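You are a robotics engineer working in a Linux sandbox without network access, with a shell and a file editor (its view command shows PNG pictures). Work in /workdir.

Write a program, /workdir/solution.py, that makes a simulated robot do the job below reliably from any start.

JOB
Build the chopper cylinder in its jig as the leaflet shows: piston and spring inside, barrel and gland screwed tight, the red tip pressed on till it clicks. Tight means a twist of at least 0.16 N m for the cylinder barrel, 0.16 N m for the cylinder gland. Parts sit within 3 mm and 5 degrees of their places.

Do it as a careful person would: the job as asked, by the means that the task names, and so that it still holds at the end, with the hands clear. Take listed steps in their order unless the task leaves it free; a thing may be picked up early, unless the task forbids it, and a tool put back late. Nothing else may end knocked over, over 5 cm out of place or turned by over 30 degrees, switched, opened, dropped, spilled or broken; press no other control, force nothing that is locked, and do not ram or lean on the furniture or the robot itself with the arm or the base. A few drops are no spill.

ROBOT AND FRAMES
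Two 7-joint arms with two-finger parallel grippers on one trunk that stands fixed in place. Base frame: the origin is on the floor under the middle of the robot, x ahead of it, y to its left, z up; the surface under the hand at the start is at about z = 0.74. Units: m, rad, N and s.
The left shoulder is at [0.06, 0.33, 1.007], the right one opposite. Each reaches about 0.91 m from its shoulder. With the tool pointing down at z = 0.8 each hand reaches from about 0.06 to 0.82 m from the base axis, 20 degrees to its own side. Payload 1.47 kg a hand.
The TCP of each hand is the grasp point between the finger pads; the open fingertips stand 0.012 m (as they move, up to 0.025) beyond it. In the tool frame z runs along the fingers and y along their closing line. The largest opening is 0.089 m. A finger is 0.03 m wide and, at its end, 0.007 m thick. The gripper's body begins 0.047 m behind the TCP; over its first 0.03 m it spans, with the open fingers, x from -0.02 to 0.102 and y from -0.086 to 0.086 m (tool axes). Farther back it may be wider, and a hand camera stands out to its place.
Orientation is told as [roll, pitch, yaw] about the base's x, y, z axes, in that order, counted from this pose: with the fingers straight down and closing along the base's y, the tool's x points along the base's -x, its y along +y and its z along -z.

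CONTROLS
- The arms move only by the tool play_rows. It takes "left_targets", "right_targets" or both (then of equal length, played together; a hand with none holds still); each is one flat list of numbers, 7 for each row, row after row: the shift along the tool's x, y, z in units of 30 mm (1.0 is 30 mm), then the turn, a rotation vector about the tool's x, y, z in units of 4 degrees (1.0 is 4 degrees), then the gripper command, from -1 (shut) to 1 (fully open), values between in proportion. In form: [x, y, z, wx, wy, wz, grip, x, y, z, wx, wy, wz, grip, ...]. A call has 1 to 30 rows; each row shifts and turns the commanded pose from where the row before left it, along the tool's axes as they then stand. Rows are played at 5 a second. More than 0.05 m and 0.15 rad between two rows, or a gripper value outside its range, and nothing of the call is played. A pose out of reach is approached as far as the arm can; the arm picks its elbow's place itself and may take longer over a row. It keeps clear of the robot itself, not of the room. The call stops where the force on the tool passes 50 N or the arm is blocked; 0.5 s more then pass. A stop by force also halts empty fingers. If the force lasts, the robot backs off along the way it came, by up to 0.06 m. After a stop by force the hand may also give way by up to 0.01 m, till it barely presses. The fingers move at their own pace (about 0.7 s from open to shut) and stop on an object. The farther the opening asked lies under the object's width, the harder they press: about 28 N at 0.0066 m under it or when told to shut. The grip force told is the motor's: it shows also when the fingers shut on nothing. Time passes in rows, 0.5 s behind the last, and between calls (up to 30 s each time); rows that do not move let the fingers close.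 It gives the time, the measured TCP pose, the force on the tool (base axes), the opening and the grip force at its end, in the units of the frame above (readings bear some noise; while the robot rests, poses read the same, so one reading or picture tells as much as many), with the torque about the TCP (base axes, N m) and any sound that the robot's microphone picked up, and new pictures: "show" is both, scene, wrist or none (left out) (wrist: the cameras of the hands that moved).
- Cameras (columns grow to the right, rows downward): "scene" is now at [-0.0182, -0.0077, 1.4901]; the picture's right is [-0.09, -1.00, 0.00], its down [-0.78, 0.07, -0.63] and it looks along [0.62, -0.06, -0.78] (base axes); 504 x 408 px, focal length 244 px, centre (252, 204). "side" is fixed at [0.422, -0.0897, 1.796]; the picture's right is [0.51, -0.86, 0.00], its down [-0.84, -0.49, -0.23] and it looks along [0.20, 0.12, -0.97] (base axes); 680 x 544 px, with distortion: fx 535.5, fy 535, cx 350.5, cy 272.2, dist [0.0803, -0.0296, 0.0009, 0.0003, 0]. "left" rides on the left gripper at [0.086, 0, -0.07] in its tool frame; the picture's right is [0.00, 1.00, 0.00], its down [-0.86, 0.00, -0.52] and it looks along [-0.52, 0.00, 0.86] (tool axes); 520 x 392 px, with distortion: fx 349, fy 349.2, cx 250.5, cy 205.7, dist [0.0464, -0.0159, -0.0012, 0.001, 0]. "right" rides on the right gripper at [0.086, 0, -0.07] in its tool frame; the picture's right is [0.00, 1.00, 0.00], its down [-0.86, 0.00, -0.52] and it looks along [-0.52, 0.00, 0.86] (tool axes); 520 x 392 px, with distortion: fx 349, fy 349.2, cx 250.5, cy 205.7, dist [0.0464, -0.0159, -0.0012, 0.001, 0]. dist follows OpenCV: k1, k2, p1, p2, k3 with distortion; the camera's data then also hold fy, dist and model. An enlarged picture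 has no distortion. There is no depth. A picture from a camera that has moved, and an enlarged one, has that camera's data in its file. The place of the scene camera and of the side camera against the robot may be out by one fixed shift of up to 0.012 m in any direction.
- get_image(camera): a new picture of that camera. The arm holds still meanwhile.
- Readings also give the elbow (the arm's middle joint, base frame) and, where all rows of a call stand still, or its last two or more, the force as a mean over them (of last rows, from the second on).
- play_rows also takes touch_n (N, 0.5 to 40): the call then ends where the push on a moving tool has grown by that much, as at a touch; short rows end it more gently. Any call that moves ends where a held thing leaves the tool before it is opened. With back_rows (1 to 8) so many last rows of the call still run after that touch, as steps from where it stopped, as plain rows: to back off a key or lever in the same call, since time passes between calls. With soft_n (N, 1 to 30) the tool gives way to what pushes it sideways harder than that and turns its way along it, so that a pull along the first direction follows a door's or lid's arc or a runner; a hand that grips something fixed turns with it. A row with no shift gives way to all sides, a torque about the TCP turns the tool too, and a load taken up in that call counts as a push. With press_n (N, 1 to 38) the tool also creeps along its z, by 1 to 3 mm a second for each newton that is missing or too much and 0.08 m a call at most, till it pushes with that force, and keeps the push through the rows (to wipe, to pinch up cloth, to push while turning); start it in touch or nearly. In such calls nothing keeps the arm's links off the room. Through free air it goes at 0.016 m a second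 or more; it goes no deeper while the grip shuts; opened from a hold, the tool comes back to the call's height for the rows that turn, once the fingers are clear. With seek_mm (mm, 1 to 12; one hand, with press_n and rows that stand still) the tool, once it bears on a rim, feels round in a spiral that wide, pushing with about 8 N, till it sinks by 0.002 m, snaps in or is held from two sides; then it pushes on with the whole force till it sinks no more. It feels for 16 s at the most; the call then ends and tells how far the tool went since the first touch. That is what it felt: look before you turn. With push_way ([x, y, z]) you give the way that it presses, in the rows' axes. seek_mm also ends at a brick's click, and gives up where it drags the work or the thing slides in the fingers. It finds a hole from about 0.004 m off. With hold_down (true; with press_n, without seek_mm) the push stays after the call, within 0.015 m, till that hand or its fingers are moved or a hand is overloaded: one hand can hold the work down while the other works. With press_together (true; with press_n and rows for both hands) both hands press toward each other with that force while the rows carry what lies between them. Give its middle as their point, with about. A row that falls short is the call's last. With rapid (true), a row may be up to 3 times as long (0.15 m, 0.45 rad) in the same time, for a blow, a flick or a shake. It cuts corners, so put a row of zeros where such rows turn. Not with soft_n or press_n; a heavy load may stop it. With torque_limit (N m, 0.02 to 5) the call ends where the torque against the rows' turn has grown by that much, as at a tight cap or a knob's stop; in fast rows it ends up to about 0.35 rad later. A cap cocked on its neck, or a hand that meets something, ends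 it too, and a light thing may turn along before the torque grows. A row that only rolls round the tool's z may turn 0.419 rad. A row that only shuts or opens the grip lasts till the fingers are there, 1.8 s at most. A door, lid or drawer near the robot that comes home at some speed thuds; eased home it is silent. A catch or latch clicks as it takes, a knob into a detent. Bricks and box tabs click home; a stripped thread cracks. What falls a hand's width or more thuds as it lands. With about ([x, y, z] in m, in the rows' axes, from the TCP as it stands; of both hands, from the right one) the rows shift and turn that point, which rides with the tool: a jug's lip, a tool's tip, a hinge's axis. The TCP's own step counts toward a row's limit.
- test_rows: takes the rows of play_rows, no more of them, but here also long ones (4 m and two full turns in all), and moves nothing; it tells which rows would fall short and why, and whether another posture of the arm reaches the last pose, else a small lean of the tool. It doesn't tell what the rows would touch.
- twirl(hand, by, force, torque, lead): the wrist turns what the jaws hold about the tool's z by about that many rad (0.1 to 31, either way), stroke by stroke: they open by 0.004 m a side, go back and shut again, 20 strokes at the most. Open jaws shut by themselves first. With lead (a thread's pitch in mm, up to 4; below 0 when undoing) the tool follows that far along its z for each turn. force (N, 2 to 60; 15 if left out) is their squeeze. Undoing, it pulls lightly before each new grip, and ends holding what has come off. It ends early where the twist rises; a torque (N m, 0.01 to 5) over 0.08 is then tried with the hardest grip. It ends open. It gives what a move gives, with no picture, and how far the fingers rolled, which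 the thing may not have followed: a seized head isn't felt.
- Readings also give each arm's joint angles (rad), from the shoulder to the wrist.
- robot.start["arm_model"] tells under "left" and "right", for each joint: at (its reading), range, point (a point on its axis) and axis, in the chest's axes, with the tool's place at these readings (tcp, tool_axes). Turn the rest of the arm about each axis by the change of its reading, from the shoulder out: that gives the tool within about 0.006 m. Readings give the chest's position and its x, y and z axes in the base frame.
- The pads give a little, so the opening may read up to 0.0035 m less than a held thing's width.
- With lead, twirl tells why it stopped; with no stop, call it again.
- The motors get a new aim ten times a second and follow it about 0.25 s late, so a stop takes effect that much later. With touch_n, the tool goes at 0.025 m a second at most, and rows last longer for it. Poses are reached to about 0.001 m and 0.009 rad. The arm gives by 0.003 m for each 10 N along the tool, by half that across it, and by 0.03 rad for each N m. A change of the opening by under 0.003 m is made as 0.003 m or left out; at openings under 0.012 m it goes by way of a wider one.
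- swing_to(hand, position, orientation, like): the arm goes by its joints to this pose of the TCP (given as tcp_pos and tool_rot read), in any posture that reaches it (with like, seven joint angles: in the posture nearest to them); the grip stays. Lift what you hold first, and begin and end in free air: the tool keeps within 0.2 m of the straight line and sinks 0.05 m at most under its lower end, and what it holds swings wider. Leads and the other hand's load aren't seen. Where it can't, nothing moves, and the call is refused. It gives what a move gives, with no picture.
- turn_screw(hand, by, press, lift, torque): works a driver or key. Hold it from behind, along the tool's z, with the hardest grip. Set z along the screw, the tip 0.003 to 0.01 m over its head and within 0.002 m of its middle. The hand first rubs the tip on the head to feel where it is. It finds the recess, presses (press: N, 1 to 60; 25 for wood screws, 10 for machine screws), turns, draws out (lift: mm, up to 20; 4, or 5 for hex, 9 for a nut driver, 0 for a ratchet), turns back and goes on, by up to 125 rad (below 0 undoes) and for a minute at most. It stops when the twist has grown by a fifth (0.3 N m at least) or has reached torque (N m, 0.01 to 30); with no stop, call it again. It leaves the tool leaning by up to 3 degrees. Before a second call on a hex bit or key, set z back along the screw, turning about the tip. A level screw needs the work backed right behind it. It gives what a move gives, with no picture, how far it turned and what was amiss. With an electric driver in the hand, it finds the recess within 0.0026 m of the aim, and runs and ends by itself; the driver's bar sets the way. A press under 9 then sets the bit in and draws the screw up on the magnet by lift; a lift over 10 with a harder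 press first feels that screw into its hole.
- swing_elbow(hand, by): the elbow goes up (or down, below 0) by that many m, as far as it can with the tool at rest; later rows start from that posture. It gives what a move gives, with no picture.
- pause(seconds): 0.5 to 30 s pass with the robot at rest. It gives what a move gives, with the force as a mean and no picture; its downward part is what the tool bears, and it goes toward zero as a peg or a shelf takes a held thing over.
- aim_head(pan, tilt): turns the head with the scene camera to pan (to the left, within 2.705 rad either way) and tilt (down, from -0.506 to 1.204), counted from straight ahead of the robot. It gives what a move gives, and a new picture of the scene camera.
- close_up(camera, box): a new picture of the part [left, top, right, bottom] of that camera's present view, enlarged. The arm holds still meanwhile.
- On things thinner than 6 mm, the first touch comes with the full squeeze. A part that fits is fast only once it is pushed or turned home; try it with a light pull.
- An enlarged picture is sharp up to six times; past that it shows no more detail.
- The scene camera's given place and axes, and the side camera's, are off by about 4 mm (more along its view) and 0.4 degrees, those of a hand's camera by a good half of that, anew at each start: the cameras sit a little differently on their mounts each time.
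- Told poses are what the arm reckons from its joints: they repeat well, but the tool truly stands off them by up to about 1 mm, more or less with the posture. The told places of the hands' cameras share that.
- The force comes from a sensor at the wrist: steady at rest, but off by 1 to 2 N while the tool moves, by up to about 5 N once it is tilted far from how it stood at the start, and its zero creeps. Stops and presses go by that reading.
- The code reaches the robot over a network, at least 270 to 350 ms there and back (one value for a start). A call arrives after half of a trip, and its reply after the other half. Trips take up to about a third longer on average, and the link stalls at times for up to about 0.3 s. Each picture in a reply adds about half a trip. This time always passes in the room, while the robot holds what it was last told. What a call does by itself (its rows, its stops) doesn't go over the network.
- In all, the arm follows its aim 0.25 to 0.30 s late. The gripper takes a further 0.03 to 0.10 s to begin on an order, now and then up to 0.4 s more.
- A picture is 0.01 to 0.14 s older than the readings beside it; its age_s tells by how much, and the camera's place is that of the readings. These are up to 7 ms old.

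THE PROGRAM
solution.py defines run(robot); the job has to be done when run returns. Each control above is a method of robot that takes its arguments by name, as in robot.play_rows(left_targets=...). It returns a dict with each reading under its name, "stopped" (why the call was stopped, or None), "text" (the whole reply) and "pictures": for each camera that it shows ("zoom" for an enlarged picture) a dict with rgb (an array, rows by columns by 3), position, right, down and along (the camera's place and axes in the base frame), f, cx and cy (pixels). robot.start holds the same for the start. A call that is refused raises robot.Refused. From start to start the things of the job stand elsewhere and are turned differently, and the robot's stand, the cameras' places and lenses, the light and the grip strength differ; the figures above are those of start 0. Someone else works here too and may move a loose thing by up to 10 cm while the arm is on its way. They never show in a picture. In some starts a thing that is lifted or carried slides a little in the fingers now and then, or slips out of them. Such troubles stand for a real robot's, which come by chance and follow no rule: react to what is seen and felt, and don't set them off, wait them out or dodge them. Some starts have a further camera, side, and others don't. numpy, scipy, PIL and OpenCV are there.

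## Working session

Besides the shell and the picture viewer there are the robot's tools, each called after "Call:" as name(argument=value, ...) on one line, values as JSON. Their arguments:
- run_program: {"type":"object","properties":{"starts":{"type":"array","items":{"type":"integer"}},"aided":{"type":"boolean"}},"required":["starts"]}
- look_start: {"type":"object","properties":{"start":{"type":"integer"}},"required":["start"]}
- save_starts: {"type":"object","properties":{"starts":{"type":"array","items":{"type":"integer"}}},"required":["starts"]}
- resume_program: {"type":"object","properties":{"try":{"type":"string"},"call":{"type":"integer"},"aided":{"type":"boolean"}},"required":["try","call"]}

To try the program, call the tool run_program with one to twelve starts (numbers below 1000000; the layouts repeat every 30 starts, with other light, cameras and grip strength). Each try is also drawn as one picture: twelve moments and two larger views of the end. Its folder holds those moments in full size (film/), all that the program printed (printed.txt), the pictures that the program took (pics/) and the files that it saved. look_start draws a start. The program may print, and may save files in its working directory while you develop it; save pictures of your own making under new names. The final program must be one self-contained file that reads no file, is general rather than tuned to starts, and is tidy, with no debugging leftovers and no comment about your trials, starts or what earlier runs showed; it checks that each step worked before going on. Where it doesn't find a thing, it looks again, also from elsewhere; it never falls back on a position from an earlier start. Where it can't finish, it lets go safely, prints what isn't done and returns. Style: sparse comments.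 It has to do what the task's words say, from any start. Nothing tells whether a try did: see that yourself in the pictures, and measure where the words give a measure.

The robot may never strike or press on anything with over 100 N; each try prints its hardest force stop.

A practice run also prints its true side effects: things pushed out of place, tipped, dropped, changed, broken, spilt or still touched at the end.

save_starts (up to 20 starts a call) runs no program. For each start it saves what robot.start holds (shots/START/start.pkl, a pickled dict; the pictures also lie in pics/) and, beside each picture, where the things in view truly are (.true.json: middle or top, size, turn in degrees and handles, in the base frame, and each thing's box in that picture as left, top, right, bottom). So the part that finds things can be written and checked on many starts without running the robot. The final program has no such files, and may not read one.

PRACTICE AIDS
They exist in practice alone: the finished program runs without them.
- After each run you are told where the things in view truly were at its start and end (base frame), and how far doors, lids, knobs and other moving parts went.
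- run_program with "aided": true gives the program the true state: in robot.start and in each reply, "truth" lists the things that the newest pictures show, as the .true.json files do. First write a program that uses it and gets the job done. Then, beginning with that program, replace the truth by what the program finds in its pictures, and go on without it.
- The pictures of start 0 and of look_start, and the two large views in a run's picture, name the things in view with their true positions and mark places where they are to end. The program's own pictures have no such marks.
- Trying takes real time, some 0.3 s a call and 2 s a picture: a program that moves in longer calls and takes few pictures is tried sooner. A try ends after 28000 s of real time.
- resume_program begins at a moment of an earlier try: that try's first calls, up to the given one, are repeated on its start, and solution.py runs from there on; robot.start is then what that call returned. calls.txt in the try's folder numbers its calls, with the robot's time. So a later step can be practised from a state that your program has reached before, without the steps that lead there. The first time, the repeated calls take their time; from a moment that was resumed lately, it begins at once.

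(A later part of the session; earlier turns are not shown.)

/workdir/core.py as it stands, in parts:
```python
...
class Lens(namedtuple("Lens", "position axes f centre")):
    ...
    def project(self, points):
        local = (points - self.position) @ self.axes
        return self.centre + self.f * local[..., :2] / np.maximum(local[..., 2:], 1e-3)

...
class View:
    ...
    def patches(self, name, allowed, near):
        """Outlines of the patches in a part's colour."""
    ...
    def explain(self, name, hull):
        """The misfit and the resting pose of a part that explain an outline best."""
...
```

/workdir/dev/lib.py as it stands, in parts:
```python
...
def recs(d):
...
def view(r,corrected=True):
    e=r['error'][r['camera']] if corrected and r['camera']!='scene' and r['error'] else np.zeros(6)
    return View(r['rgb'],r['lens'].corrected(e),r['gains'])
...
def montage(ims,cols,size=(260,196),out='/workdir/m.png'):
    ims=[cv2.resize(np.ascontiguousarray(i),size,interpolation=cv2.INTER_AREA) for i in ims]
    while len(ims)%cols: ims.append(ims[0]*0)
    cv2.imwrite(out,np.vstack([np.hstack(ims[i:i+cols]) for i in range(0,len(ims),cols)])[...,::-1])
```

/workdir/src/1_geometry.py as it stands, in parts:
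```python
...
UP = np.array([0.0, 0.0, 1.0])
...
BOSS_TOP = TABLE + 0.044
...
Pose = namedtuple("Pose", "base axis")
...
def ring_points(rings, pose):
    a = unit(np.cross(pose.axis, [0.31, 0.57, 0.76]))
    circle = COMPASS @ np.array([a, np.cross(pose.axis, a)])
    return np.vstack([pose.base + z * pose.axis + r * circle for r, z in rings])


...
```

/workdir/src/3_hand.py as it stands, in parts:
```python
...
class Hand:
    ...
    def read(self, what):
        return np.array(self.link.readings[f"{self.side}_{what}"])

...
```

```bash
cd /workdir; python3 dev/sumlog.py 018; for s in 11 17; do awk '/^> click/{f=1} f' runs/018_start$s/log.txt | grep -v "choose_grip\|inhand\|picture" | cut -c1-300 | head -40; echo ======; done; grep -h "shares" runs/018*/log.txt
```

```text
018_start6 ! pick: the barrel can't be pinned down; inhand carried barrel tilt 24 [-1.   0.4  1.1]; barrel right [-112.  120.   -6.] strokes 9 peak 0.27; gland left [-75. 150.   0.] strokes 8 peak 0.25; nudge tip; click; click :heard: snap @38
018_start10 inhand carried barrel tilt 180 [0.8 0.5 3. ]; barrel left [-202.  150.    0.] strokes 8 peak 0.28; search piston; inhand carried gland tilt 0 [2.5 0.  0.7]; gland left [-202.  150.    0.] strokes 8 peak 0.28; inhand carried tip tilt 0 [ 1.1 -2.5  0.4]; nudge tip; click; click :heard: snap @29
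018_start11 inhand lifted barrel tilt 90 [ 0.7 -2.7 -0.1]; barrel right [-150.  150.    0.] strokes 8 peak 0.29; gland right [-150.  150.    0.] strokes 8 peak 0.31; nudge tip; click; click :heard: snap @29
018_start12 inhand gripped barrel tilt 90 [-0.7 -3.6  0. ]; inhand lifted barrel tilt 90 [-0.7 -2.8 -1.4]; inhand carried barrel tilt 180 [-0.1  0.3  3.7]; nudge barrel; barrel left [-90. 150.   0.] strokes 8 peak 0.29; inhand lifted spring tilt 0 [ 0.9  0.5 -2.4]; gland left [-180.  150.    0.] strokes 8 peak 0.27; click; click :heard: snap @29
018_start13 inhand carried barrel tilt 179 [ 2.9 -0.4  1.4]; nudge barrel; barrel right [-112.  150.    0.] strokes 8 peak 0.26; inhand carried gland tilt 0 [ 1.9 -0.2  5. ]; nudge gland; gland right [-165.  120.    0.] strokes 9 peak 0.26; nudge tip; click; click :heard: snap @38
018_start14 barrel right [-15. 150.   0.] strokes 8 peak 0.26; gland right [-142.  150.    0.] strokes 8 peak 0.29; click; click :heard: snap @29
018_start15 barrel left [-60. 150.   0.] strokes 8 peak 0.29; gland left [-135.  150.    0.] strokes 8 peak 0.27; nudge tip; click; click :heard: snap @38
018_start16 MOVED? left barrel (0.0s) False true [0.518, -0.009, 0.76] tilt 90 yaw -49.0 err_mm [66.  56.9  0. ] axis [; search barrel; barrel left [-52. 150.   0.] strokes 8 peak 0.29; nudge piston; SEEK insert left  the left tool went since the first touch: [-0.0002, -0.0002, -0.0011]; inhand carried gland tilt 0 [0.8 0.6 4.6]; nudge gland; gland left [-60. 150.   0.] strokes 8 peak 0.28; inhand carried tip tilt 0 [2.5 0.4 0.9]; click; click :heard: snap @20
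018_start17 barrel right [-30. 150.   0.] strokes 8 peak 0.25; gland right [-15. 150.   6.] strokes 8 peak 0.26; inhand lifted tip tilt 1 [-2.4  0.3 -0.6]; inhand carried tip tilt 1 [-3.2  1.4  0.2]; nudge tip; click; ! click: the tip has not clicked home; click; ! click: the tip has not clicked home; click; click :heard: snap @29
018_start18 MOVED? right barrel (0.1s) False true [0.781, -0.035, 0.76] tilt 90 yaw -8.0 err_mm [-0.4  0.6  0. ] axis [; MOVED? right barrel (0.1s) False true [0.781, -0.035, 0.76] tilt 90 yaw -8.0 err_mm [-0.5  0.6  0. ] axis [; MOVED? right barrel (0.1s) False true [0.781, -0.035, 0.76] tilt 90 yaw -8.0 err_mm [-0.1  0.7  0. ] axis [; MOVED? right barrel (0.1s) False true [0.781, -0.035, 0.76] tilt 90 yaw -8.0 err_mm [-0.7  0.5  0. ] axis [; MOVED? right barrel (0.1s) False true [0.781, -0.035, 0.76] tilt 90 yaw -8.0 err_mm [-0.4  0.4  0. ] axis [; MOVED? right barrel (0.1s) False true [0.781, -0.035, 0.76] tilt 90 yaw -8.0 err_mm [-0.4  0.4  0. ] axis [; ! pick: the barrel can't be pinned down; MOVED? right barrel (0.1s) False true [0.781, -0.035, 0.76] tilt 90 yaw -8.0 err_mm [0.  0.4 0. ] axis [ 0.; MOVED? right barrel (0.1s) False true [0.781, -0.035, 0.76] tilt 90 yaw -8.0 err_mm [-0.3  0.3  0. ] axis [; MOVED? right barrel (0.1s) False true [0.781, -0.035, 0.76] tilt 90 yaw -8.0 err_mm [-0.3  0.5  0. ] axis [; MOVED? right barrel (0.1s) False true [0.781, -0.035, 0.76] tilt 90 yaw -8.0 err_mm [-0.5  0.4  0. ] axis [; MOVED? right barrel (0.1s) False true [0.781, -0.035, 0.76] tilt 90 yaw -8.0 err_mm [-0.5  0.7  0. ] axis [; MOVED? right barrel (0.1s) False true [0.781, -0.035, 0.76] tilt 90 yaw -8.0 err_mm [-0.4  0.4  0. ] axis [; ! pick: the barrel can't be pinned down; MOVED? right barrel (0.1s) False true [0.781, -0.035, 0.76] tilt 90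 yaw -8.0 err_mm [-0.2  0.6  0. ] axis [; MOVED? right barrel (0.1s) False true [0.781, -0.035, 0.76] tilt 90 yaw -8.0 err_mm [-0.5  0.4  0. ] axis [; MOVED? right barrel (0.1s) False true [0.781, -0.035, 0.76] tilt 90 yaw -8.0 err_mm [-0.2  0.5  0. ] axis [; MOVED? right barrel (0.1s) False true [0.781, -0.035, 0.76] tilt 90 yaw -8.0 err_mm [-0.4  0.4  0. ] axis [; MOVED? right barrel (0.1s) False true [0.781, -0.035, 0.76] tilt 90 yaw -8.0 err_mm [-0.4  0.6  0. ] axis [; MOVED? right barrel (0.1s) False true [0.781, -0.035, 0.76] tilt 90 yaw -8.0 err_mm [-0.3  0.2  0. ] axis [; ! pick: the barrel can't be pinned down; MOVED? right barrel (0.1s) False true [0.781, -0.035, 0.76] tilt 90 yaw -8.0 err_mm [-0.3  0.4  0. ] axis [; MOVED? right barrel (0.1s) False true [0.781, -0.035, 0.76] tilt 90 yaw -8.0 err_mm [-0.5  0.4  0. ] axis [; MOVED? right barrel (0.1s) False true [0.781, -0.035, 0.76] tilt 90 yaw -8.0 err_mm [-0.5  0.5  0. ] axis [; MOVED? right barrel (0.1s) False true [0.781, -0.035, 0.76] tilt 90 yaw -8.0 err_mm [-0.5  0.2  0. ] axis [; MOVED? right barrel (0.1s) False true [0.781, -0.035, 0.76] tilt 90 yaw -8.0 err_mm [-0.6  0.4  0. ] axis [; MOVED? right barrel (0.1s) False true [0.781, -0.035, 0.76] tilt 90 yaw -8.0 err_mm [-0.4  0.2  0. ] axis [; ! pick: the barrel can't be pinned down; MOVED? right barrel (0.1s) False true [0.781, -0.035, 0.76] tilt 90 yaw -8.0 err_mm [-0.5  0.3  0. ] axis [; MOVED? right barrel (0.1s) False true [0.781, -0.035, 0.76] tilt 90 yaw -8.0 err_mm [-0.4  0.5  0. ] axis [; MOVED? right barrel (0.1s) False true [0.781, -0.035, 0.76] tilt 90 yaw -8.0 err_mm [-0.4  0.4  0. ] axis [; MOVED? right barrel (0.1s) False true [0.781, -0.035, 0.76] tilt 90 yaw -8.0 err_mm [-0.4  0.3  0. ] axis [; MOVED? right barrel (0.1s) False true [0.781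, -0.035, 0.76] tilt 90 yaw -8.0 err_mm [-0.4  0.4  0. ] axis [; MOVED? right barrel (0.1s) False true [0.781, -0.035, 0.76] tilt 90 yaw -8.0 err_mm [-0.3  0.5  0. ] axis [; ! pick: the barrel can't be pinned down; MOVED? right barrel (0.1s) False true [0.781, -0.035, 0.76] tilt 90 yaw -8.0 err_mm [-1.   0.3  0. ] axis [; MOVED? left barrel (0.1s) False true [0.781, -0.035, 0.76] tilt 90 yaw -8.0 err_mm [-0.8 -0.3  0. ] axis [ ; nudge barrel; barrel right [-127.  150.    0.] strokes 8 peak 0.25; nudge piston; SEEK insert right  the right tool went since the first touch: [-0.0002, 0.0, -0.0009]; gland right [-150.  150.    0.] strokes 8 peak 0.24; click; click :heard: snap @20
018_start19 barrel left [-195.  150.    0.] strokes 8 peak 0.25; gland left [-195.  150.    0.] strokes 8 peak 0.27; nudge tip; click; click :heard: snap @29
018_start22 search barrel; ! pick: the barrel slipped out of the fingers; barrel right [-120.  150.    0.] strokes 8 peak 0.25; inhand carried piston tilt 1 [ 0.4 -0.9  3.3]; nudge piston; ! pick: the spring slipped out of the fingers; gland right [-142.  120.   -6.] strokes 9 peak 0.26; click; click :heard: snap @20
> click 
      [258] 602.5 swing l n=0  p=[0.2473, 0.5481, 0.9976] F=[-0.2, -0.2, -0.2] Tz=0.01 w=0.0379 
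      [259] 606.1 swing r n=0  p=[0.6297, -0.0523, 0.9503] F=[0.0, -0.1, -0.7] Tz=0.02 w=0.058 
      [260] 608.4 play_ r n=1  p=[0.6299, -0.0514, 0.9505] F=[-0.1, -0.1, -0.6] Tz=0.01 w=0.0 
      [261] 610.1 play_ r n=1 {'touch_n': 5} p=[0.6296, -0.0517, 0.9317] F=[-0.2, 0.1, -0.7] Tz=0.02 w=0.0 
      [262] 612.1 play_ r n=8 {'touch_n': 3} p=[0.6301, -0.0516, 0.9272] F=[-0.1, -0.2, -0.1] Tz=0.01 w=0.0 stopped in row 5 (right hand): the force on the tool changed by as much as was asked; the commanded pose now lies on the row's line, as far along as t
      [263] 614.8 play_ r n=8 {'press_n': 20} p=[0.6316, -0.0511, 0.9244] F=[-5.5, -2.8, 20.3] Tz=0.02 w=0.0 
      [264] 616.3 play_ r n=8 {'press_n': 29} p=[0.6321, -0.0514, 0.9196] F=[-0.4, -0.1, -0.4] Tz=0.01 w=0.0 heard: snap | stopped in row 4 (right hand): the force on the tool passed its limit at 50 N (the readings are from after the stop); the commanded pose is now the me
      [265] 618.7 play_ r n=7  p=[0.6287, -0.0515, 0.9804] F=[0.0, 0.0, -0.7] Tz=0.01 w=0.0 
> let_go 
      [266] 621.4 swing r n=0  p=[0.2477, -0.5486, 0.9977] F=[-0.1, 0.0, -0.3] Tz=0.01 w=0.0 
======
> click 
      [229] 506.2 swing r n=0  p=[0.629, -0.05, 0.95] F=[-0.5, 0.3, -0.2] Tz=0.0 w=0.0375 
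      [230] 507.7 play_ r n=1  p=[0.6289, -0.05, 0.95] F=[-0.5, 0.3, -0.1] Tz=0.0 w=0.0 
      [231] 509.3 play_ r n=1 {'touch_n': 5} p=[0.6274, -0.0498, 0.9329] F=[-0.9, 0.1, -0.1] Tz=0.0 w=0.0 
      [232] 511.1 play_ r n=9 {'touch_n': 3} p=[0.6295, -0.0495, 0.9293] F=[-0.3, -0.2, 0.0] Tz=0.01 w=0.0 stopped in row 5 (right hand): the force on the tool changed by as much as was asked; the commanded pose now lies on the row's line, as far along as t
      [233] 513.6 play_ r n=8 {'press_n': 20} p=[0.6308, -0.0487, 0.9268] F=[-3.9, -2.3, 20.4] Tz=0.0 w=0.0 
      [234] 516.0 play_ r n=8 {'press_n': 29} p=[0.6315, -0.0484, 0.9265] F=[-6.1, -3.6, 29.1] Tz=0.01 w=0.0 
      [235] 518.5 play_ r n=8 {'press_n': 38} p=[0.6334, -0.0482, 0.9269] F=[-7.3, -5.2, 38.1] Tz=0.02 w=0.0 
      [236] 520.7 play_ r n=7  p=[0.6341, -0.048, 0.9268] F=[-9.0, -5.4, 45.5] Tz=0.02 w=0.0 
      [237] 522.8 play_ r n=6  p=[0.6249, -0.0505, 0.9417] F=[-0.6, 0.3, -0.5] Tz=0.0 w=0.0 
! click: the tip has not clicked home
> let_go 
> click 
      [238] 524.2 swing r n=0  p=[0.629, -0.05, 0.9505] F=[-0.3, 0.2, -0.2] Tz=0.0 w=0.0 
      [239] 525.2 play_ r n=1  p=[0.6281, -0.0499, 0.9506] F=[-0.5, 0.2, -0.3] Tz=0.0 w=0.0 
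      [240] 526.8 play_ r n=1 {'touch_n': 5} p=[0.6281, -0.0495, 0.9322] F=[-0.6, 0.0, 0.0] Tz=0.0 w=0.0 
      [241] 528.7 play_ r n=8 {'touch_n': 3} p=[0.6291, -0.0495, 0.9276] F=[-0.5, 0.1, 0.2] Tz=0.0 w=0.0 stopped in row 5 (right hand): the force on the tool changed by as much as was asked; the commanded pose now lies on the row's line, as far along as t
      [242] 531.2 play_ r n=8 {'press_n': 20} p=[0.6319, -0.0488, 0.9269] F=[-2.9, -1.6, 20.0] Tz=0.0 w=0.0 
      [243] 533.7 play_ r n=8 {'press_n': 29} p=[0.6324, -0.0484, 0.9266] F=[-4.9, -2.4, 28.8] Tz=0.0 w=0.0 
      [244] 536.1 play_ r n=8 {'press_n': 38} p=[0.633, -0.0483, 0.9264] F=[-7.9, -3.9, 38.0] Tz=0.02 w=0.0 
      [245] 538.4 play_ r n=7  p=[0.6346, -0.048, 0.9266] F=[-9.3, -5.1, 45.2] Tz=0.04 w=0.0 
      [246] 540.4 play_ r n=6  p=[0.6247, -0.0508, 0.9421] F=[-0.5, 0.4, 0.0] Tz=0.0 w=0.0 
! click: the tip has not clicked home
> let_go 
> click 
      [247] 542.9 swing r n=0  p=[0.6289, -0.05, 0.9503] F=[-0.5, 0.1, -0.3] Tz=0.0 w=0.0 
      [248] 544.0 play_ r n=1  p=[0.6288, -0.0499, 0.9505] F=[-0.6, 0.2, 0.0] Tz=0.0 w=0.0 
      [249] 545.6 play_ r n=1 {'touch_n': 5} p=[0.6282, -0.0497, 0.9317] F=[-0.1, 0.2, -0.1] Tz=0.0 w=0.0 
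      [250] 547.5 play_ r n=8 {'touch_n': 3} p=[0.6284, -0.0493, 0.9273] F=[-0.5, 0.1, 0.7] Tz=0.0 w=0.0 stopped in row 6 (right hand): the force on the tool changed by as much as was asked; the commanded pose now lies on the row's line, as far along as t
      [251] 550.0 play_ r n=8 {'press_n': 20} p=[0.6292, -0.0479, 0.9245] F=[-4.9, -1.0, 17.3] Tz=-0.01 w=0.0 
      [252] 551.3 play_ r n=8 {'press_n': 29} p=[0.6296, -0.0481, 0.9196] F=[-0.7, 0.5, -0.2] Tz=0.01 w=0.0 heard: snap | stopped in row 3 (right hand): the force on the tool passed its limit at 50 N (the readings are from after the stop); the commanded pose is now the me
      [253] 553.6 play_ r n=7  p=[0.6282, -0.0498, 0.98] F=[-0.6, 0.1, -0.2] Tz=0.0 w=0.0 
> let_go 
      [254] 556.3 swing r n=0  p=[0.2481, -0.5488, 0.9979] F=[-0.6, 0.5, -0.1] Tz=0.0 w=0.0 
======
  shares piston {'barrel': 0.14, 'piston': 0.29, 'spring': 0.5, 'gland': 0.0, 'tip': 0.0}
  shares piston {'barrel': 0.13, 'piston': 0.31, 'spring': 0.46, 'gland': 0.0, 'tip': 0.0}
  shares piston {'barrel': 0.13, 'piston': 0.29, 'spring': 0.47, 'gland': 0.0, 'tip': 0.0}
  shares piston {'barrel': 0.05, 'piston': 0.5, 'spring': 0.15, 'gland': 0.0, 'tip': 0.0}
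  shares piston {'barrel': 0.04, 'piston': 0.5, 'spring': 0.1, 'gland': 0.0, 'tip': 0.0}
  shares spring {'barrel': 0.27, 'piston': 0.87, 'spring': 0.48, 'gland': 0.42, 'tip': 0.0}
  shares piston {'barrel': 0.34, 'piston': 0.34, 'spring': 0.29, 'gland': 0.0, 'tip': 0.0}
  shares spring {'barrel': 0.24, 'piston': 0.91, 'spring': 0.59, 'gland': 0.4, 'tip': 0.0}
  shares piston {'barrel': 0.33, 'piston': 0.33, 'spring': 0.27, 'gland': 0.0, 'tip': 0.0}
  shares spring {'barrel': 0.3, 'piston': 1.0, 'spring': 0.53, 'gland': 0.58, 'tip': 0.0}
  shares piston {'barrel': 0.17, 'piston': 0.33, 'spring': 0.2, 'gland': 0.0, 'tip': 0.0}
  shares spring {'barrel': 0.29, 'piston': 1.0, 'spring': 0.59, 'gland': 0.45, 'tip': 0.0}
  shares piston {'barrel': 0.2, 'piston': 0.33, 'spring': 0.21, 'gland': 0.0, 'tip': 0.0}
  shares spring {'barrel': 0.31, 'piston': 0.96, 'spring': 0.57, 'gland': 0.58, 'tip': 0.0}
  shares piston {'barrel': 0.44, 'piston': 0.38, 'spring': 0.17, 'gland': 0.0, 'tip': 0.0}
  shares spring {'barrel': 0.32, 'piston': 0.77, 'spring': 0.56, 'gland': 0.34, 'tip': 0.0}
  shares piston {'barrel': 0.3, 'piston': 0.33, 'spring': 0.45, 'gland': 0.0, 'tip': 0.0}
  shares spring {'barrel': 0.37, 'piston': 0.47, 'spring': 0.61, 'gland': 0.17, 'tip': 0.0}
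  shares piston {'barrel': 0.14, 'piston': 0.33, 'spring': 0.65, 'gland': 0.0, 'tip': 0.0}
  shares spring {'barrel': 0.29, 'piston': 1.0, 'spring': 0.6, 'gland': 0.57, 'tip': 0.0}
  shares barrel {'barrel': 0.0, 'piston': 0.0, 'spring': 0.0, 'gland': 0.0, 'tip': 0.0}
  shares barrel {'barrel': 0.0, 'piston': 0.0, 'spring': 0.0, 'gland': 0.0, 'tip': 0.0}
  shares barrel {'barrel': 0.0, 'piston': 0.0, 'spring': 0.0, 'gland': 0.25, 'tip': 0.0}
  shares barrel {'barrel': 0.0, 'piston': 0.0, 'spring': 0.0, 'gland': 0.1, 'tip': 0.0}
  shares barrel {'barrel': 0.0, 'piston': 0.0, 'spring': 0.0, 'gland': 0.0, 'tip': 0.04}
  shares piston {'barrel': 0.24, 'piston': 0.33, 'spring': 0.38, 'gland': 0.0, 'tip': 0.0}
  shares spring {'barrel': 0.37, 'piston': 0.75, 'spring': 0.52, 'gland': 0.33, 'tip': 0.0}
  shares piston {'barrel': 0.1, 'piston': 0.35, 'spring': 0.59, 'gland': 0.0, 'tip': 0.0}
  shares spring {'barrel': 0.28, 'piston': 0.92, 'spring': 0.63, 'gland': 0.38, 'tip': 0.0}
  shares barrel {'barrel': 0.0, 'piston': 0.0, 'spring': 0.0, 'gland': 0.0, 'tip': 0.0}
  shares piston {'barrel': 0.19, 'piston': 0.34, 'spring': 0.33, 'gland': 0.0, 'tip': 0.0}
  shares spring {'barrel': 0.64, 'piston': 0.1, 'spring': 0.0, 'gland': 0.26, 'tip': 0.0}
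  shares spring {'barrel': 0.26, 'piston': 1.0, 'spring': 0.61, 'gland': 0.57, 'tip': 0.0}
  shares barrel {'barrel': 0.0, 'piston': 0.0, 'spring': 0.09, 'gland': 0.38, 'tip': 0.0}
  shares piston {'barrel': 0.14, 'piston': 0.38, 'spring': 0.43, 'gland': 0.0, 'tip': 0.0}
  shares spring {'barrel': 0.28, 'piston': 0.73, 'spring': 0.62, 'gland': 0.29, 'tip': 0.0}
```

```bash
cd /workdir && for s in 6 18; do grep "^< \(look\|measure\|choose_grip\)\|^!\|^> search\|^> make" runs/018_start$s/log.txt | cut -c1-170 | head -50; echo =====; done
```

```text
< choose_grip barrel (0.6s) right yaw 187.0 lean 18.0 q [0.53 0.82 0.04 1.03 0.1  1.57 0.43]
< look right barrel (0.3s) True true [0.519, 0.01, 0.76] tilt 90 yaw 8.0 err_mm [-0.1  1.6  0. ] axis [ 0.99  0.14 -0.  ]
< choose_grip barrel (0.5s) left yaw 8.0 lean 37.0 q [ 0.93  0.04 -0.03  2.35 -1.01  0.66 -1.3 ]
< look left barrel (0.3s) True true [0.519, 0.01, 0.76] tilt 90 yaw 8.0 err_mm [-1.1  0.8  0. ] axis [ 0.99  0.16 -0.  ]
< choose_grip barrel (0.5s) left yaw 189.0 lean 24.0 q [0.4  0.87 0.08 0.96 0.18 1.65 0.61]
< look left barrel (0.4s) True true [0.519, 0.01, 0.76] tilt 90 yaw 8.0 err_mm [0.9 0.9 0. ] axis [0.99 0.14 0.  ]
< choose_grip barrel (0.5s) left yaw 8.0 lean 37.0 q [ 0.93  0.05 -0.03  2.34 -1.01  0.66 -1.3 ]
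< look left barrel (0.4s) True true [0.519, 0.01, 0.76] tilt 90 yaw 8.0 err_mm [-0.9  0.7  0. ] axis [0.99 0.16 0.  ]
< choose_grip barrel (0.5s) left yaw 189.0 lean 24.0 q [0.41 0.88 0.08 0.96 0.18 1.65 0.61]
< look left barrel (0.4s) True true [0.519, 0.01, 0.76] tilt 90 yaw 8.0 err_mm [0.7 0.9 0. ] axis [ 0.99  0.14 -0.  ]
< choose_grip barrel (0.5s) left yaw 8.0 lean 37.0 q [ 0.93  0.05 -0.03  2.34 -1.01  0.66 -1.3 ]
< look left barrel (0.4s) True true [0.519, 0.01, 0.76] tilt 90 yaw 8.0 err_mm [-0.6  1.1  0. ] axis [ 0.99  0.17 -0.  ]
! pick: the barrel can't be pinned down
< choose_grip barrel (0.5s) left yaw 189.0 lean 24.0 q [0.4  0.87 0.08 0.96 0.18 1.65 0.61]
< look left barrel (0.4s) True true [0.519, 0.01, 0.76] tilt 90 yaw 8.0 err_mm [0.8 0.6 0. ] axis [0.99 0.14 0.  ]
< choose_grip barrel (0.5s) left yaw 8.0 lean 37.0 q [ 0.93  0.05 -0.03  2.34 -1.01  0.66 -1.3 ]
< look left barrel (0.4s) True true [0.519, 0.01, 0.76] tilt 90 yaw 8.0 err_mm [-0.9  0.9  0. ] axis [ 0.99  0.17 -0.  ]
< choose_grip barrel (0.5s) left yaw 190.0 lean 24.0 q [0.4  0.87 0.08 0.96 0.18 1.65 0.61]
< look left barrel (0.4s) True true [0.519, 0.01, 0.76] tilt 90 yaw 8.0 err_mm [0.6 0.7 0. ] axis [ 0.99  0.14 -0.  ]
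< choose_grip barrel (0.5s) left yaw 8.0 lean 37.0 q [ 0.93  0.05 -0.03  2.34 -1.01  0.66 -1.3 ]
< look left barrel (0.5s) True true [0.519, 0.01, 0.76] tilt 90 yaw 8.0 err_mm [-1.   0.8  0. ] axis [ 0.99  0.17 -0.  ]
< choose_grip barrel (0.5s) left yaw 190.0 lean 24.0 q [0.4  0.87 0.08 0.96 0.18 1.65 0.61]
< look left barrel (0.5s) True true [0.519, 0.01, 0.76] tilt 90 yaw 8.0 err_mm [0.7 0.8 0. ] axis [ 0.99  0.14 -0.  ]
< choose_grip barrel (0.5s) left yaw 8.0 lean 37.0 q [ 0.93  0.05 -0.03  2.34 -1.01  0.66 -1.3 ]
< look left barrel (0.4s) True true [0.519, 0.01, 0.76] tilt 90 yaw 8.0 err_mm [-1.   1.1  0. ] axis [ 0.99  0.17 -0.  ]
< measure left barrel (0.1s) True true [0.519, 0.01, 0.76] tilt 90 yaw 8.0 err_mm [-0.9  0.7  0. ] axis [ 0.99  0.15 -0.  ]
< choose_grip barrel (0.5s) right yaw 255.0 lean -0.0 q [ 0.6   0.22  0.    2.    0.    0.92 -0.7 ]
< look right barrel (0.1s) True true [0.48, -0.038, 0.76] tilt 90 yaw 165.0 err_mm [-0.3  0.5  0. ] axis [0.26 0.97 0.  ]
< measure right barrel (0.1s) True true [0.48, -0.038, 0.76] tilt 90 yaw 165.0 err_mm [-0.2  0.5  0. ] axis [0.26 0.97 0.  ]
< choose_grip barrel (1.0s) right yaw 330.0 lean -7.0 q [ 0.39  0.12  0.01  1.99  0.11  1.1  -2.28]
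< look right barrel (0.1s) True true [0.492, -0.131, 0.775] tilt 0 yaw -46.0 err_mm [0.8 0.2 0. ] axis [0. 0. 1.]
< choose_grip barrel (1.0s) right yaw 330.0 lean -7.0 q [ 0.35  0.15  0.01  1.96  0.1   1.11 -2.3 ]
< look right barrel (0.2s) True true [0.492, -0.131, 0.775] tilt 0 yaw -46.0 err_mm [0.7 0.  0. ] axis [0. 0. 1.]
< measure right barrel (0.1s) True true [0.492, -0.131, 0.775] tilt 0 yaw -46.0 err_mm [0.  1.1 0. ] axis [0. 0. 1.]
< choose_grip piston (1.1s) right yaw 255.0 lean -7.0 q [ 0.68  0.33  0.02  1.65  0.07  1.06 -0.65]
< look right piston (0.4s) True true [0.505, 0.075, 0.792] tilt 0 yaw 47.0 err_mm [-0.7  2.3  0. ] axis [0. 0. 1.]
< choose_grip piston (0.9s) right yaw 255.0 lean -7.0 q [ 0.69  0.33  0.02  1.66  0.07  1.06 -0.64]
< look right piston (0.2s) True true [0.505, 0.075, 0.792] tilt 0 yaw 47.0 err_mm [-0.7  2.5  0. ] axis [0. 0. 1.]
< measure right piston (0.1s) True true [0.505, 0.075, 0.792] tilt 0 yaw 47.0 err_mm [-0.4  1.4  0. ] axis [0. 0. 1.]
< choose_grip spring (0.9s) left yaw 135.0 lean -0.0 q [ 0.19  0.31 -0.    1.84 -0.    1.   -0.6 ]
< look left spring (0.1s) True true [0.596, 0.229, 0.758] tilt 0 yaw -76.0 err_mm [0.6 0.  0. ] axis [0. 0. 1.]
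< measure left spring (0.1s) True true [0.596, 0.229, 0.758] tilt 0 yaw -76.0 err_mm [ 0.1 -0.2  0. ] axis [0. 0. 1.]
< choose_grip gland (0.4s) left yaw 255.0 lean 28.0 q [-0.1   0.55  0.14  1.56  0.43  1.2   1.13]
< look left gland (0.1s) True true [0.611, 0.157, 0.753] tilt 0 yaw 173.0 err_mm [ 0.   0.9 -0.2] axis [0. 0. 1.]
< choose_grip gland (0.9s) left yaw 270.0 lean -0.0 q [ 0.3   0.43 -0.    1.7  -0.    1.02  1.87]
< look left gland (0.1s) True true [0.611, 0.157, 0.753] tilt 0 yaw 173.0 err_mm [ 0.   0.9 -0.2] axis [0. 0. 1.]
< measure left gland (0.2s) True true [0.611, 0.157, 0.753] tilt 0 yaw 173.0 err_mm [-0.   0.8 -0.2] axis [0. 0. 1.]
< choose_grip tip (1.0s) right yaw 90.0 lean 7.0 q [0.36 0.65 0.04 1.37 0.1  1.08 1.92]
< look right tip (0.1s) True true [0.652, -0.049, 0.749] tilt 0 yaw 133.0 err_mm [-0.   0.7  0. ] axis [0. 0. 1.]
< measure right tip (0.1s) True true [0.652, -0.049, 0.749] tilt 0 yaw 133.0 err_mm [-0.4  0.4  0. ] axis [0. 0. 1.]
=====
< choose_grip barrel (0.6s) right yaw 351.0 lean 18.0 q [ 0.51  0.88 -0.08  1.05 -0.14  0.96 -2.45]
< look right barrel (0.2s) True true [0.781, -0.035, 0.76] tilt 90 yaw -8.0 err_mm [-0.4  0.6  0. ] axis [ 0.99 -0.14 -0.  ]
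< measure right barrel (0.1s) False true [0.781, -0.035, 0.76] tilt 90 yaw -8.0 err_mm [-0.4  0.6  0. ] axis [ 0.99 -0.14 -0.  ]
< choose_grip barrel (0.5s) right yaw 352.0 lean 18.0 q [ 0.51  0.87 -0.08  1.06 -0.14  0.95 -2.47]
< look right barrel (0.1s) True true [0.781, -0.035, 0.76] tilt 90 yaw -8.0 err_mm [-0.5  0.6  0. ] axis [ 0.99 -0.14 -0.  ]
< measure right barrel (0.1s) False true [0.781, -0.035, 0.76] tilt 90 yaw -8.0 err_mm [-0.5  0.6  0. ] axis [ 0.99 -0.14 -0.  ]
< choose_grip barrel (0.5s) right yaw 352.0 lean 18.0 q [ 0.51  0.87 -0.08  1.06 -0.14  0.95 -2.47]
< look right barrel (0.1s) True true [0.781, -0.035, 0.76] tilt 90 yaw -8.0 err_mm [-0.1  0.7  0. ] axis [ 0.99 -0.14  0.  ]
< measure right barrel (0.1s) False true [0.781, -0.035, 0.76] tilt 90 yaw -8.0 err_mm [-0.1  0.7  0. ] axis [ 0.99 -0.14  0.  ]
< choose_grip barrel (0.5s) right yaw 352.0 lean 18.0 q [ 0.51  0.88 -0.08  1.06 -0.14  0.95 -2.47]
< look right barrel (0.1s) True true [0.781, -0.035, 0.76] tilt 90 yaw -8.0 err_mm [-0.7  0.5  0. ] axis [ 0.99 -0.14 -0.  ]
< measure right barrel (0.1s) False true [0.781, -0.035, 0.76] tilt 90 yaw -8.0 err_mm [-0.7  0.5  0. ] axis [ 0.99 -0.14 -0.  ]
< choose_grip barrel (0.4s) right yaw 352.0 lean 18.0 q [ 0.51  0.87 -0.08  1.06 -0.14  0.95 -2.47]
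< look right barrel (0.2s) True true [0.781, -0.035, 0.76] tilt 90 yaw -8.0 err_mm [-0.4  0.4  0. ] axis [ 0.99 -0.14 -0.  ]
< measure right barrel (0.1s) False true [0.781, -0.035, 0.76] tilt 90 yaw -8.0 err_mm [-0.4  0.4  0. ] axis [ 0.99 -0.14 -0.  ]
< choose_grip barrel (0.5s) right yaw 352.0 lean 18.0 q [ 0.51  0.87 -0.08  1.06 -0.14  0.95 -2.47]
< look right barrel (0.2s) True true [0.781, -0.035, 0.76] tilt 90 yaw -8.0 err_mm [-0.4  0.4  0. ] axis [ 0.99 -0.14 -0.  ]
< measure right barrel (0.1s) False true [0.781, -0.035, 0.76] tilt 90 yaw -8.0 err_mm [-0.4  0.4  0. ] axis [ 0.99 -0.14 -0.  ]
! pick: the barrel can't be pinned down
< choose_grip barrel (0.4s) right yaw 352.0 lean 18.0 q [ 0.51  0.87 -0.08  1.06 -0.14  0.95 -2.47]
< look right barrel (0.2s) True true [0.781, -0.035, 0.76] tilt 90 yaw -8.0 err_mm [0.  0.4 0. ] axis [ 0.99 -0.14 -0.  ]
< measure right barrel (0.1s) False true [0.781, -0.035, 0.76] tilt 90 yaw -8.0 err_mm [0.  0.4 0. ] axis [ 0.99 -0.14 -0.  ]
< choose_grip barrel (0.4s) right yaw 352.0 lean 18.0 q [ 0.51  0.88 -0.08  1.06 -0.14  0.95 -2.47]
< look right barrel (0.1s) True true [0.781, -0.035, 0.76] tilt 90 yaw -8.0 err_mm [-0.3  0.3  0. ] axis [ 0.99 -0.14 -0.  ]
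< measure right barrel (0.1s) False true [0.781, -0.035, 0.76] tilt 90 yaw -8.0 err_mm [-0.3  0.3  0. ] axis [ 0.99 -0.14 -0.  ]
< choose_grip barrel (0.4s) right yaw 352.0 lean 18.0 q [ 0.51  0.87 -0.08  1.06 -0.14  0.95 -2.47]
< look right barrel (0.1s) True true [0.781, -0.035, 0.76] tilt 90 yaw -8.0 err_mm [-0.3  0.5  0. ] axis [ 0.99 -0.14 -0.  ]
< measure right barrel (0.1s) False true [0.781, -0.035, 0.76] tilt 90 yaw -8.0 err_mm [-0.3  0.5  0. ] axis [ 0.99 -0.14 -0.  ]
< choose_grip barrel (0.4s) right yaw 352.0 lean 18.0 q [ 0.51  0.87 -0.08  1.06 -0.14  0.95 -2.47]
< look right barrel (0.2s) True true [0.781, -0.035, 0.76] tilt 90 yaw -8.0 err_mm [-0.5  0.4  0. ] axis [ 0.99 -0.14 -0.  ]
< measure right barrel (0.1s) False true [0.781, -0.035, 0.76] tilt 90 yaw -8.0 err_mm [-0.5  0.4  0. ] axis [ 0.99 -0.14 -0.  ]
< choose_grip barrel (0.5s) right yaw 352.0 lean 18.0 q [ 0.51  0.87 -0.08  1.06 -0.14  0.95 -2.47]
< look right barrel (0.1s) True true [0.781, -0.035, 0.76] tilt 90 yaw -8.0 err_mm [-0.5  0.7  0. ] axis [ 0.99 -0.14 -0.  ]
< measure right barrel (0.1s) False true [0.781, -0.035, 0.76] tilt 90 yaw -8.0 err_mm [-0.5  0.7  0. ] axis [ 0.99 -0.14 -0.  ]
< choose_grip barrel (0.5s) right yaw 352.0 lean 18.0 q [ 0.51  0.87 -0.08  1.06 -0.14  0.95 -2.47]
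< look right barrel (0.2s) True true [0.781, -0.035, 0.76] tilt 90 yaw -8.0 err_mm [-0.4  0.4  0. ] axis [ 0.99 -0.14 -0.  ]
< measure right barrel (0.1s) False true [0.781, -0.035, 0.76] tilt 90 yaw -8.0 err_mm [-0.4  0.4  0. ] axis [ 0.99 -0.14 -0.  ]
! pick: the barrel can't be pinned down
< choose_grip barrel (0.4s) right yaw 352.0 lean 18.0 q [ 0.51  0.87 -0.08  1.06 -0.14  0.95 -2.47]
< look right barrel (0.1s) True true [0.781, -0.035, 0.76] tilt 90 yaw -8.0 err_mm [-0.2  0.6  0. ] axis [ 0.99 -0.14  0.  ]
< measure right barrel (0.1s) False true [0.781, -0.035, 0.76] tilt 90 yaw -8.0 err_mm [-0.2  0.6  0. ] axis [ 0.99 -0.14  0.  ]
< choose_grip barrel (0.4s) right yaw 352.0 lean 18.0 q [ 0.51  0.88 -0.08  1.06 -0.14  0.95 -2.47]
< look right barrel (0.2s) True true [0.781, -0.035, 0.76] tilt 90 yaw -8.0 err_mm [-0.5  0.4  0. ] axis [ 0.99 -0.14 -0.  ]
< measure right barrel (0.1s) False true [0.781, -0.035, 0.76] tilt 90 yaw -8.0 err_mm [-0.5  0.4  0. ] axis [ 0.99 -0.14 -0.  ]
< choose_grip barrel (0.4s) right yaw 352.0 lean 18.0 q [ 0.51  0.87 -0.08  1.06 -0.14  0.95 -2.47]
< look right barrel (0.2s) True true [0.781, -0.035, 0.76] tilt 90 yaw -8.0 err_mm [-0.2  0.5  0. ] axis [ 0.99 -0.14  0.  ]
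< measure right barrel (0.1s) False true [0.781, -0.035, 0.76] tilt 90 yaw -8.0 err_mm [-0.2  0.5  0. ] axis [ 0.99 -0.14  0.  ]
< choose_grip barrel (0.5s) right yaw 352.0 lean 18.0 q [ 0.51  0.87 -0.08  1.06 -0.14  0.95 -2.47]
< look right barrel (0.1s) True true [0.781, -0.035, 0.76] tilt 90 yaw -8.0 err_mm [-0.4  0.4  0. ] axis [ 0.99 -0.14 -0.  ]
< measure right barrel (0.1s) False true [0.781, -0.035, 0.76] tilt 90 yaw -8.0 err_mm [-0.4  0.4  0. ] axis [ 0.99 -0.14 -0.  ]
=====
```

```bash
cd /workdir/dev && cat > q1.py <<'E'
exec(open('lib.py').read())
rs=[r for r in recs('/workdir/runs/018_start18') if r['tag'].startswith(('measure','look')) and 'barrel' in r['tag']]
ims=[]
for r in rs[:2]:
  v=view(r); near=np.array([0.781,-0.035,0.76]); im=r['rgb'].copy()
  for hull in v.patches('barrel',np.ones(v.light.shape,bool),near):
    cv2.polylines(im,[hull.astype(np.int32)],True,(255,0,0)); print(v.explain('barrel',hull))
  ims+=[im,np.dstack([v.masks['blue']*255]*3).astype(np.uint8)]
for s in (10,12,13,16):
  for r in recs(f'/workdir/runs/018_start{s}'):
    if r['tag']=='in_place piston':
        v=view(r); im=r['rgb'].copy(); f=r['T']['barrel']['centre']
        for p in v.lens.project(ring_points([(0.011,0.014)],Pose(np.r_[f[:2],BOSS_TOP],UP))): cv2.circle(im,tuple(p.astype(int)),1,(255,0,255))
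        ims.append(im)
montage(ims[:12],4,(390,294))
E
python3 q1.py
```

```text
(np.float64(0.2845319668764906), Pose(base=array([ 0.82, -0.04,  0.76]), axis=array([-0.99,  0.14,  0.  ])))
(np.float64(1.3699469222232423), Pose(base=array([ 0.92, -0.06,  0.76]), axis=array([ 0.99, -0.14,  0.  ])))
(np.float64(2.2959531666301998), Pose(base=array([ 0.82, -0.04,  0.76]), axis=array([-0.99,  0.11,  0.  ])))
```

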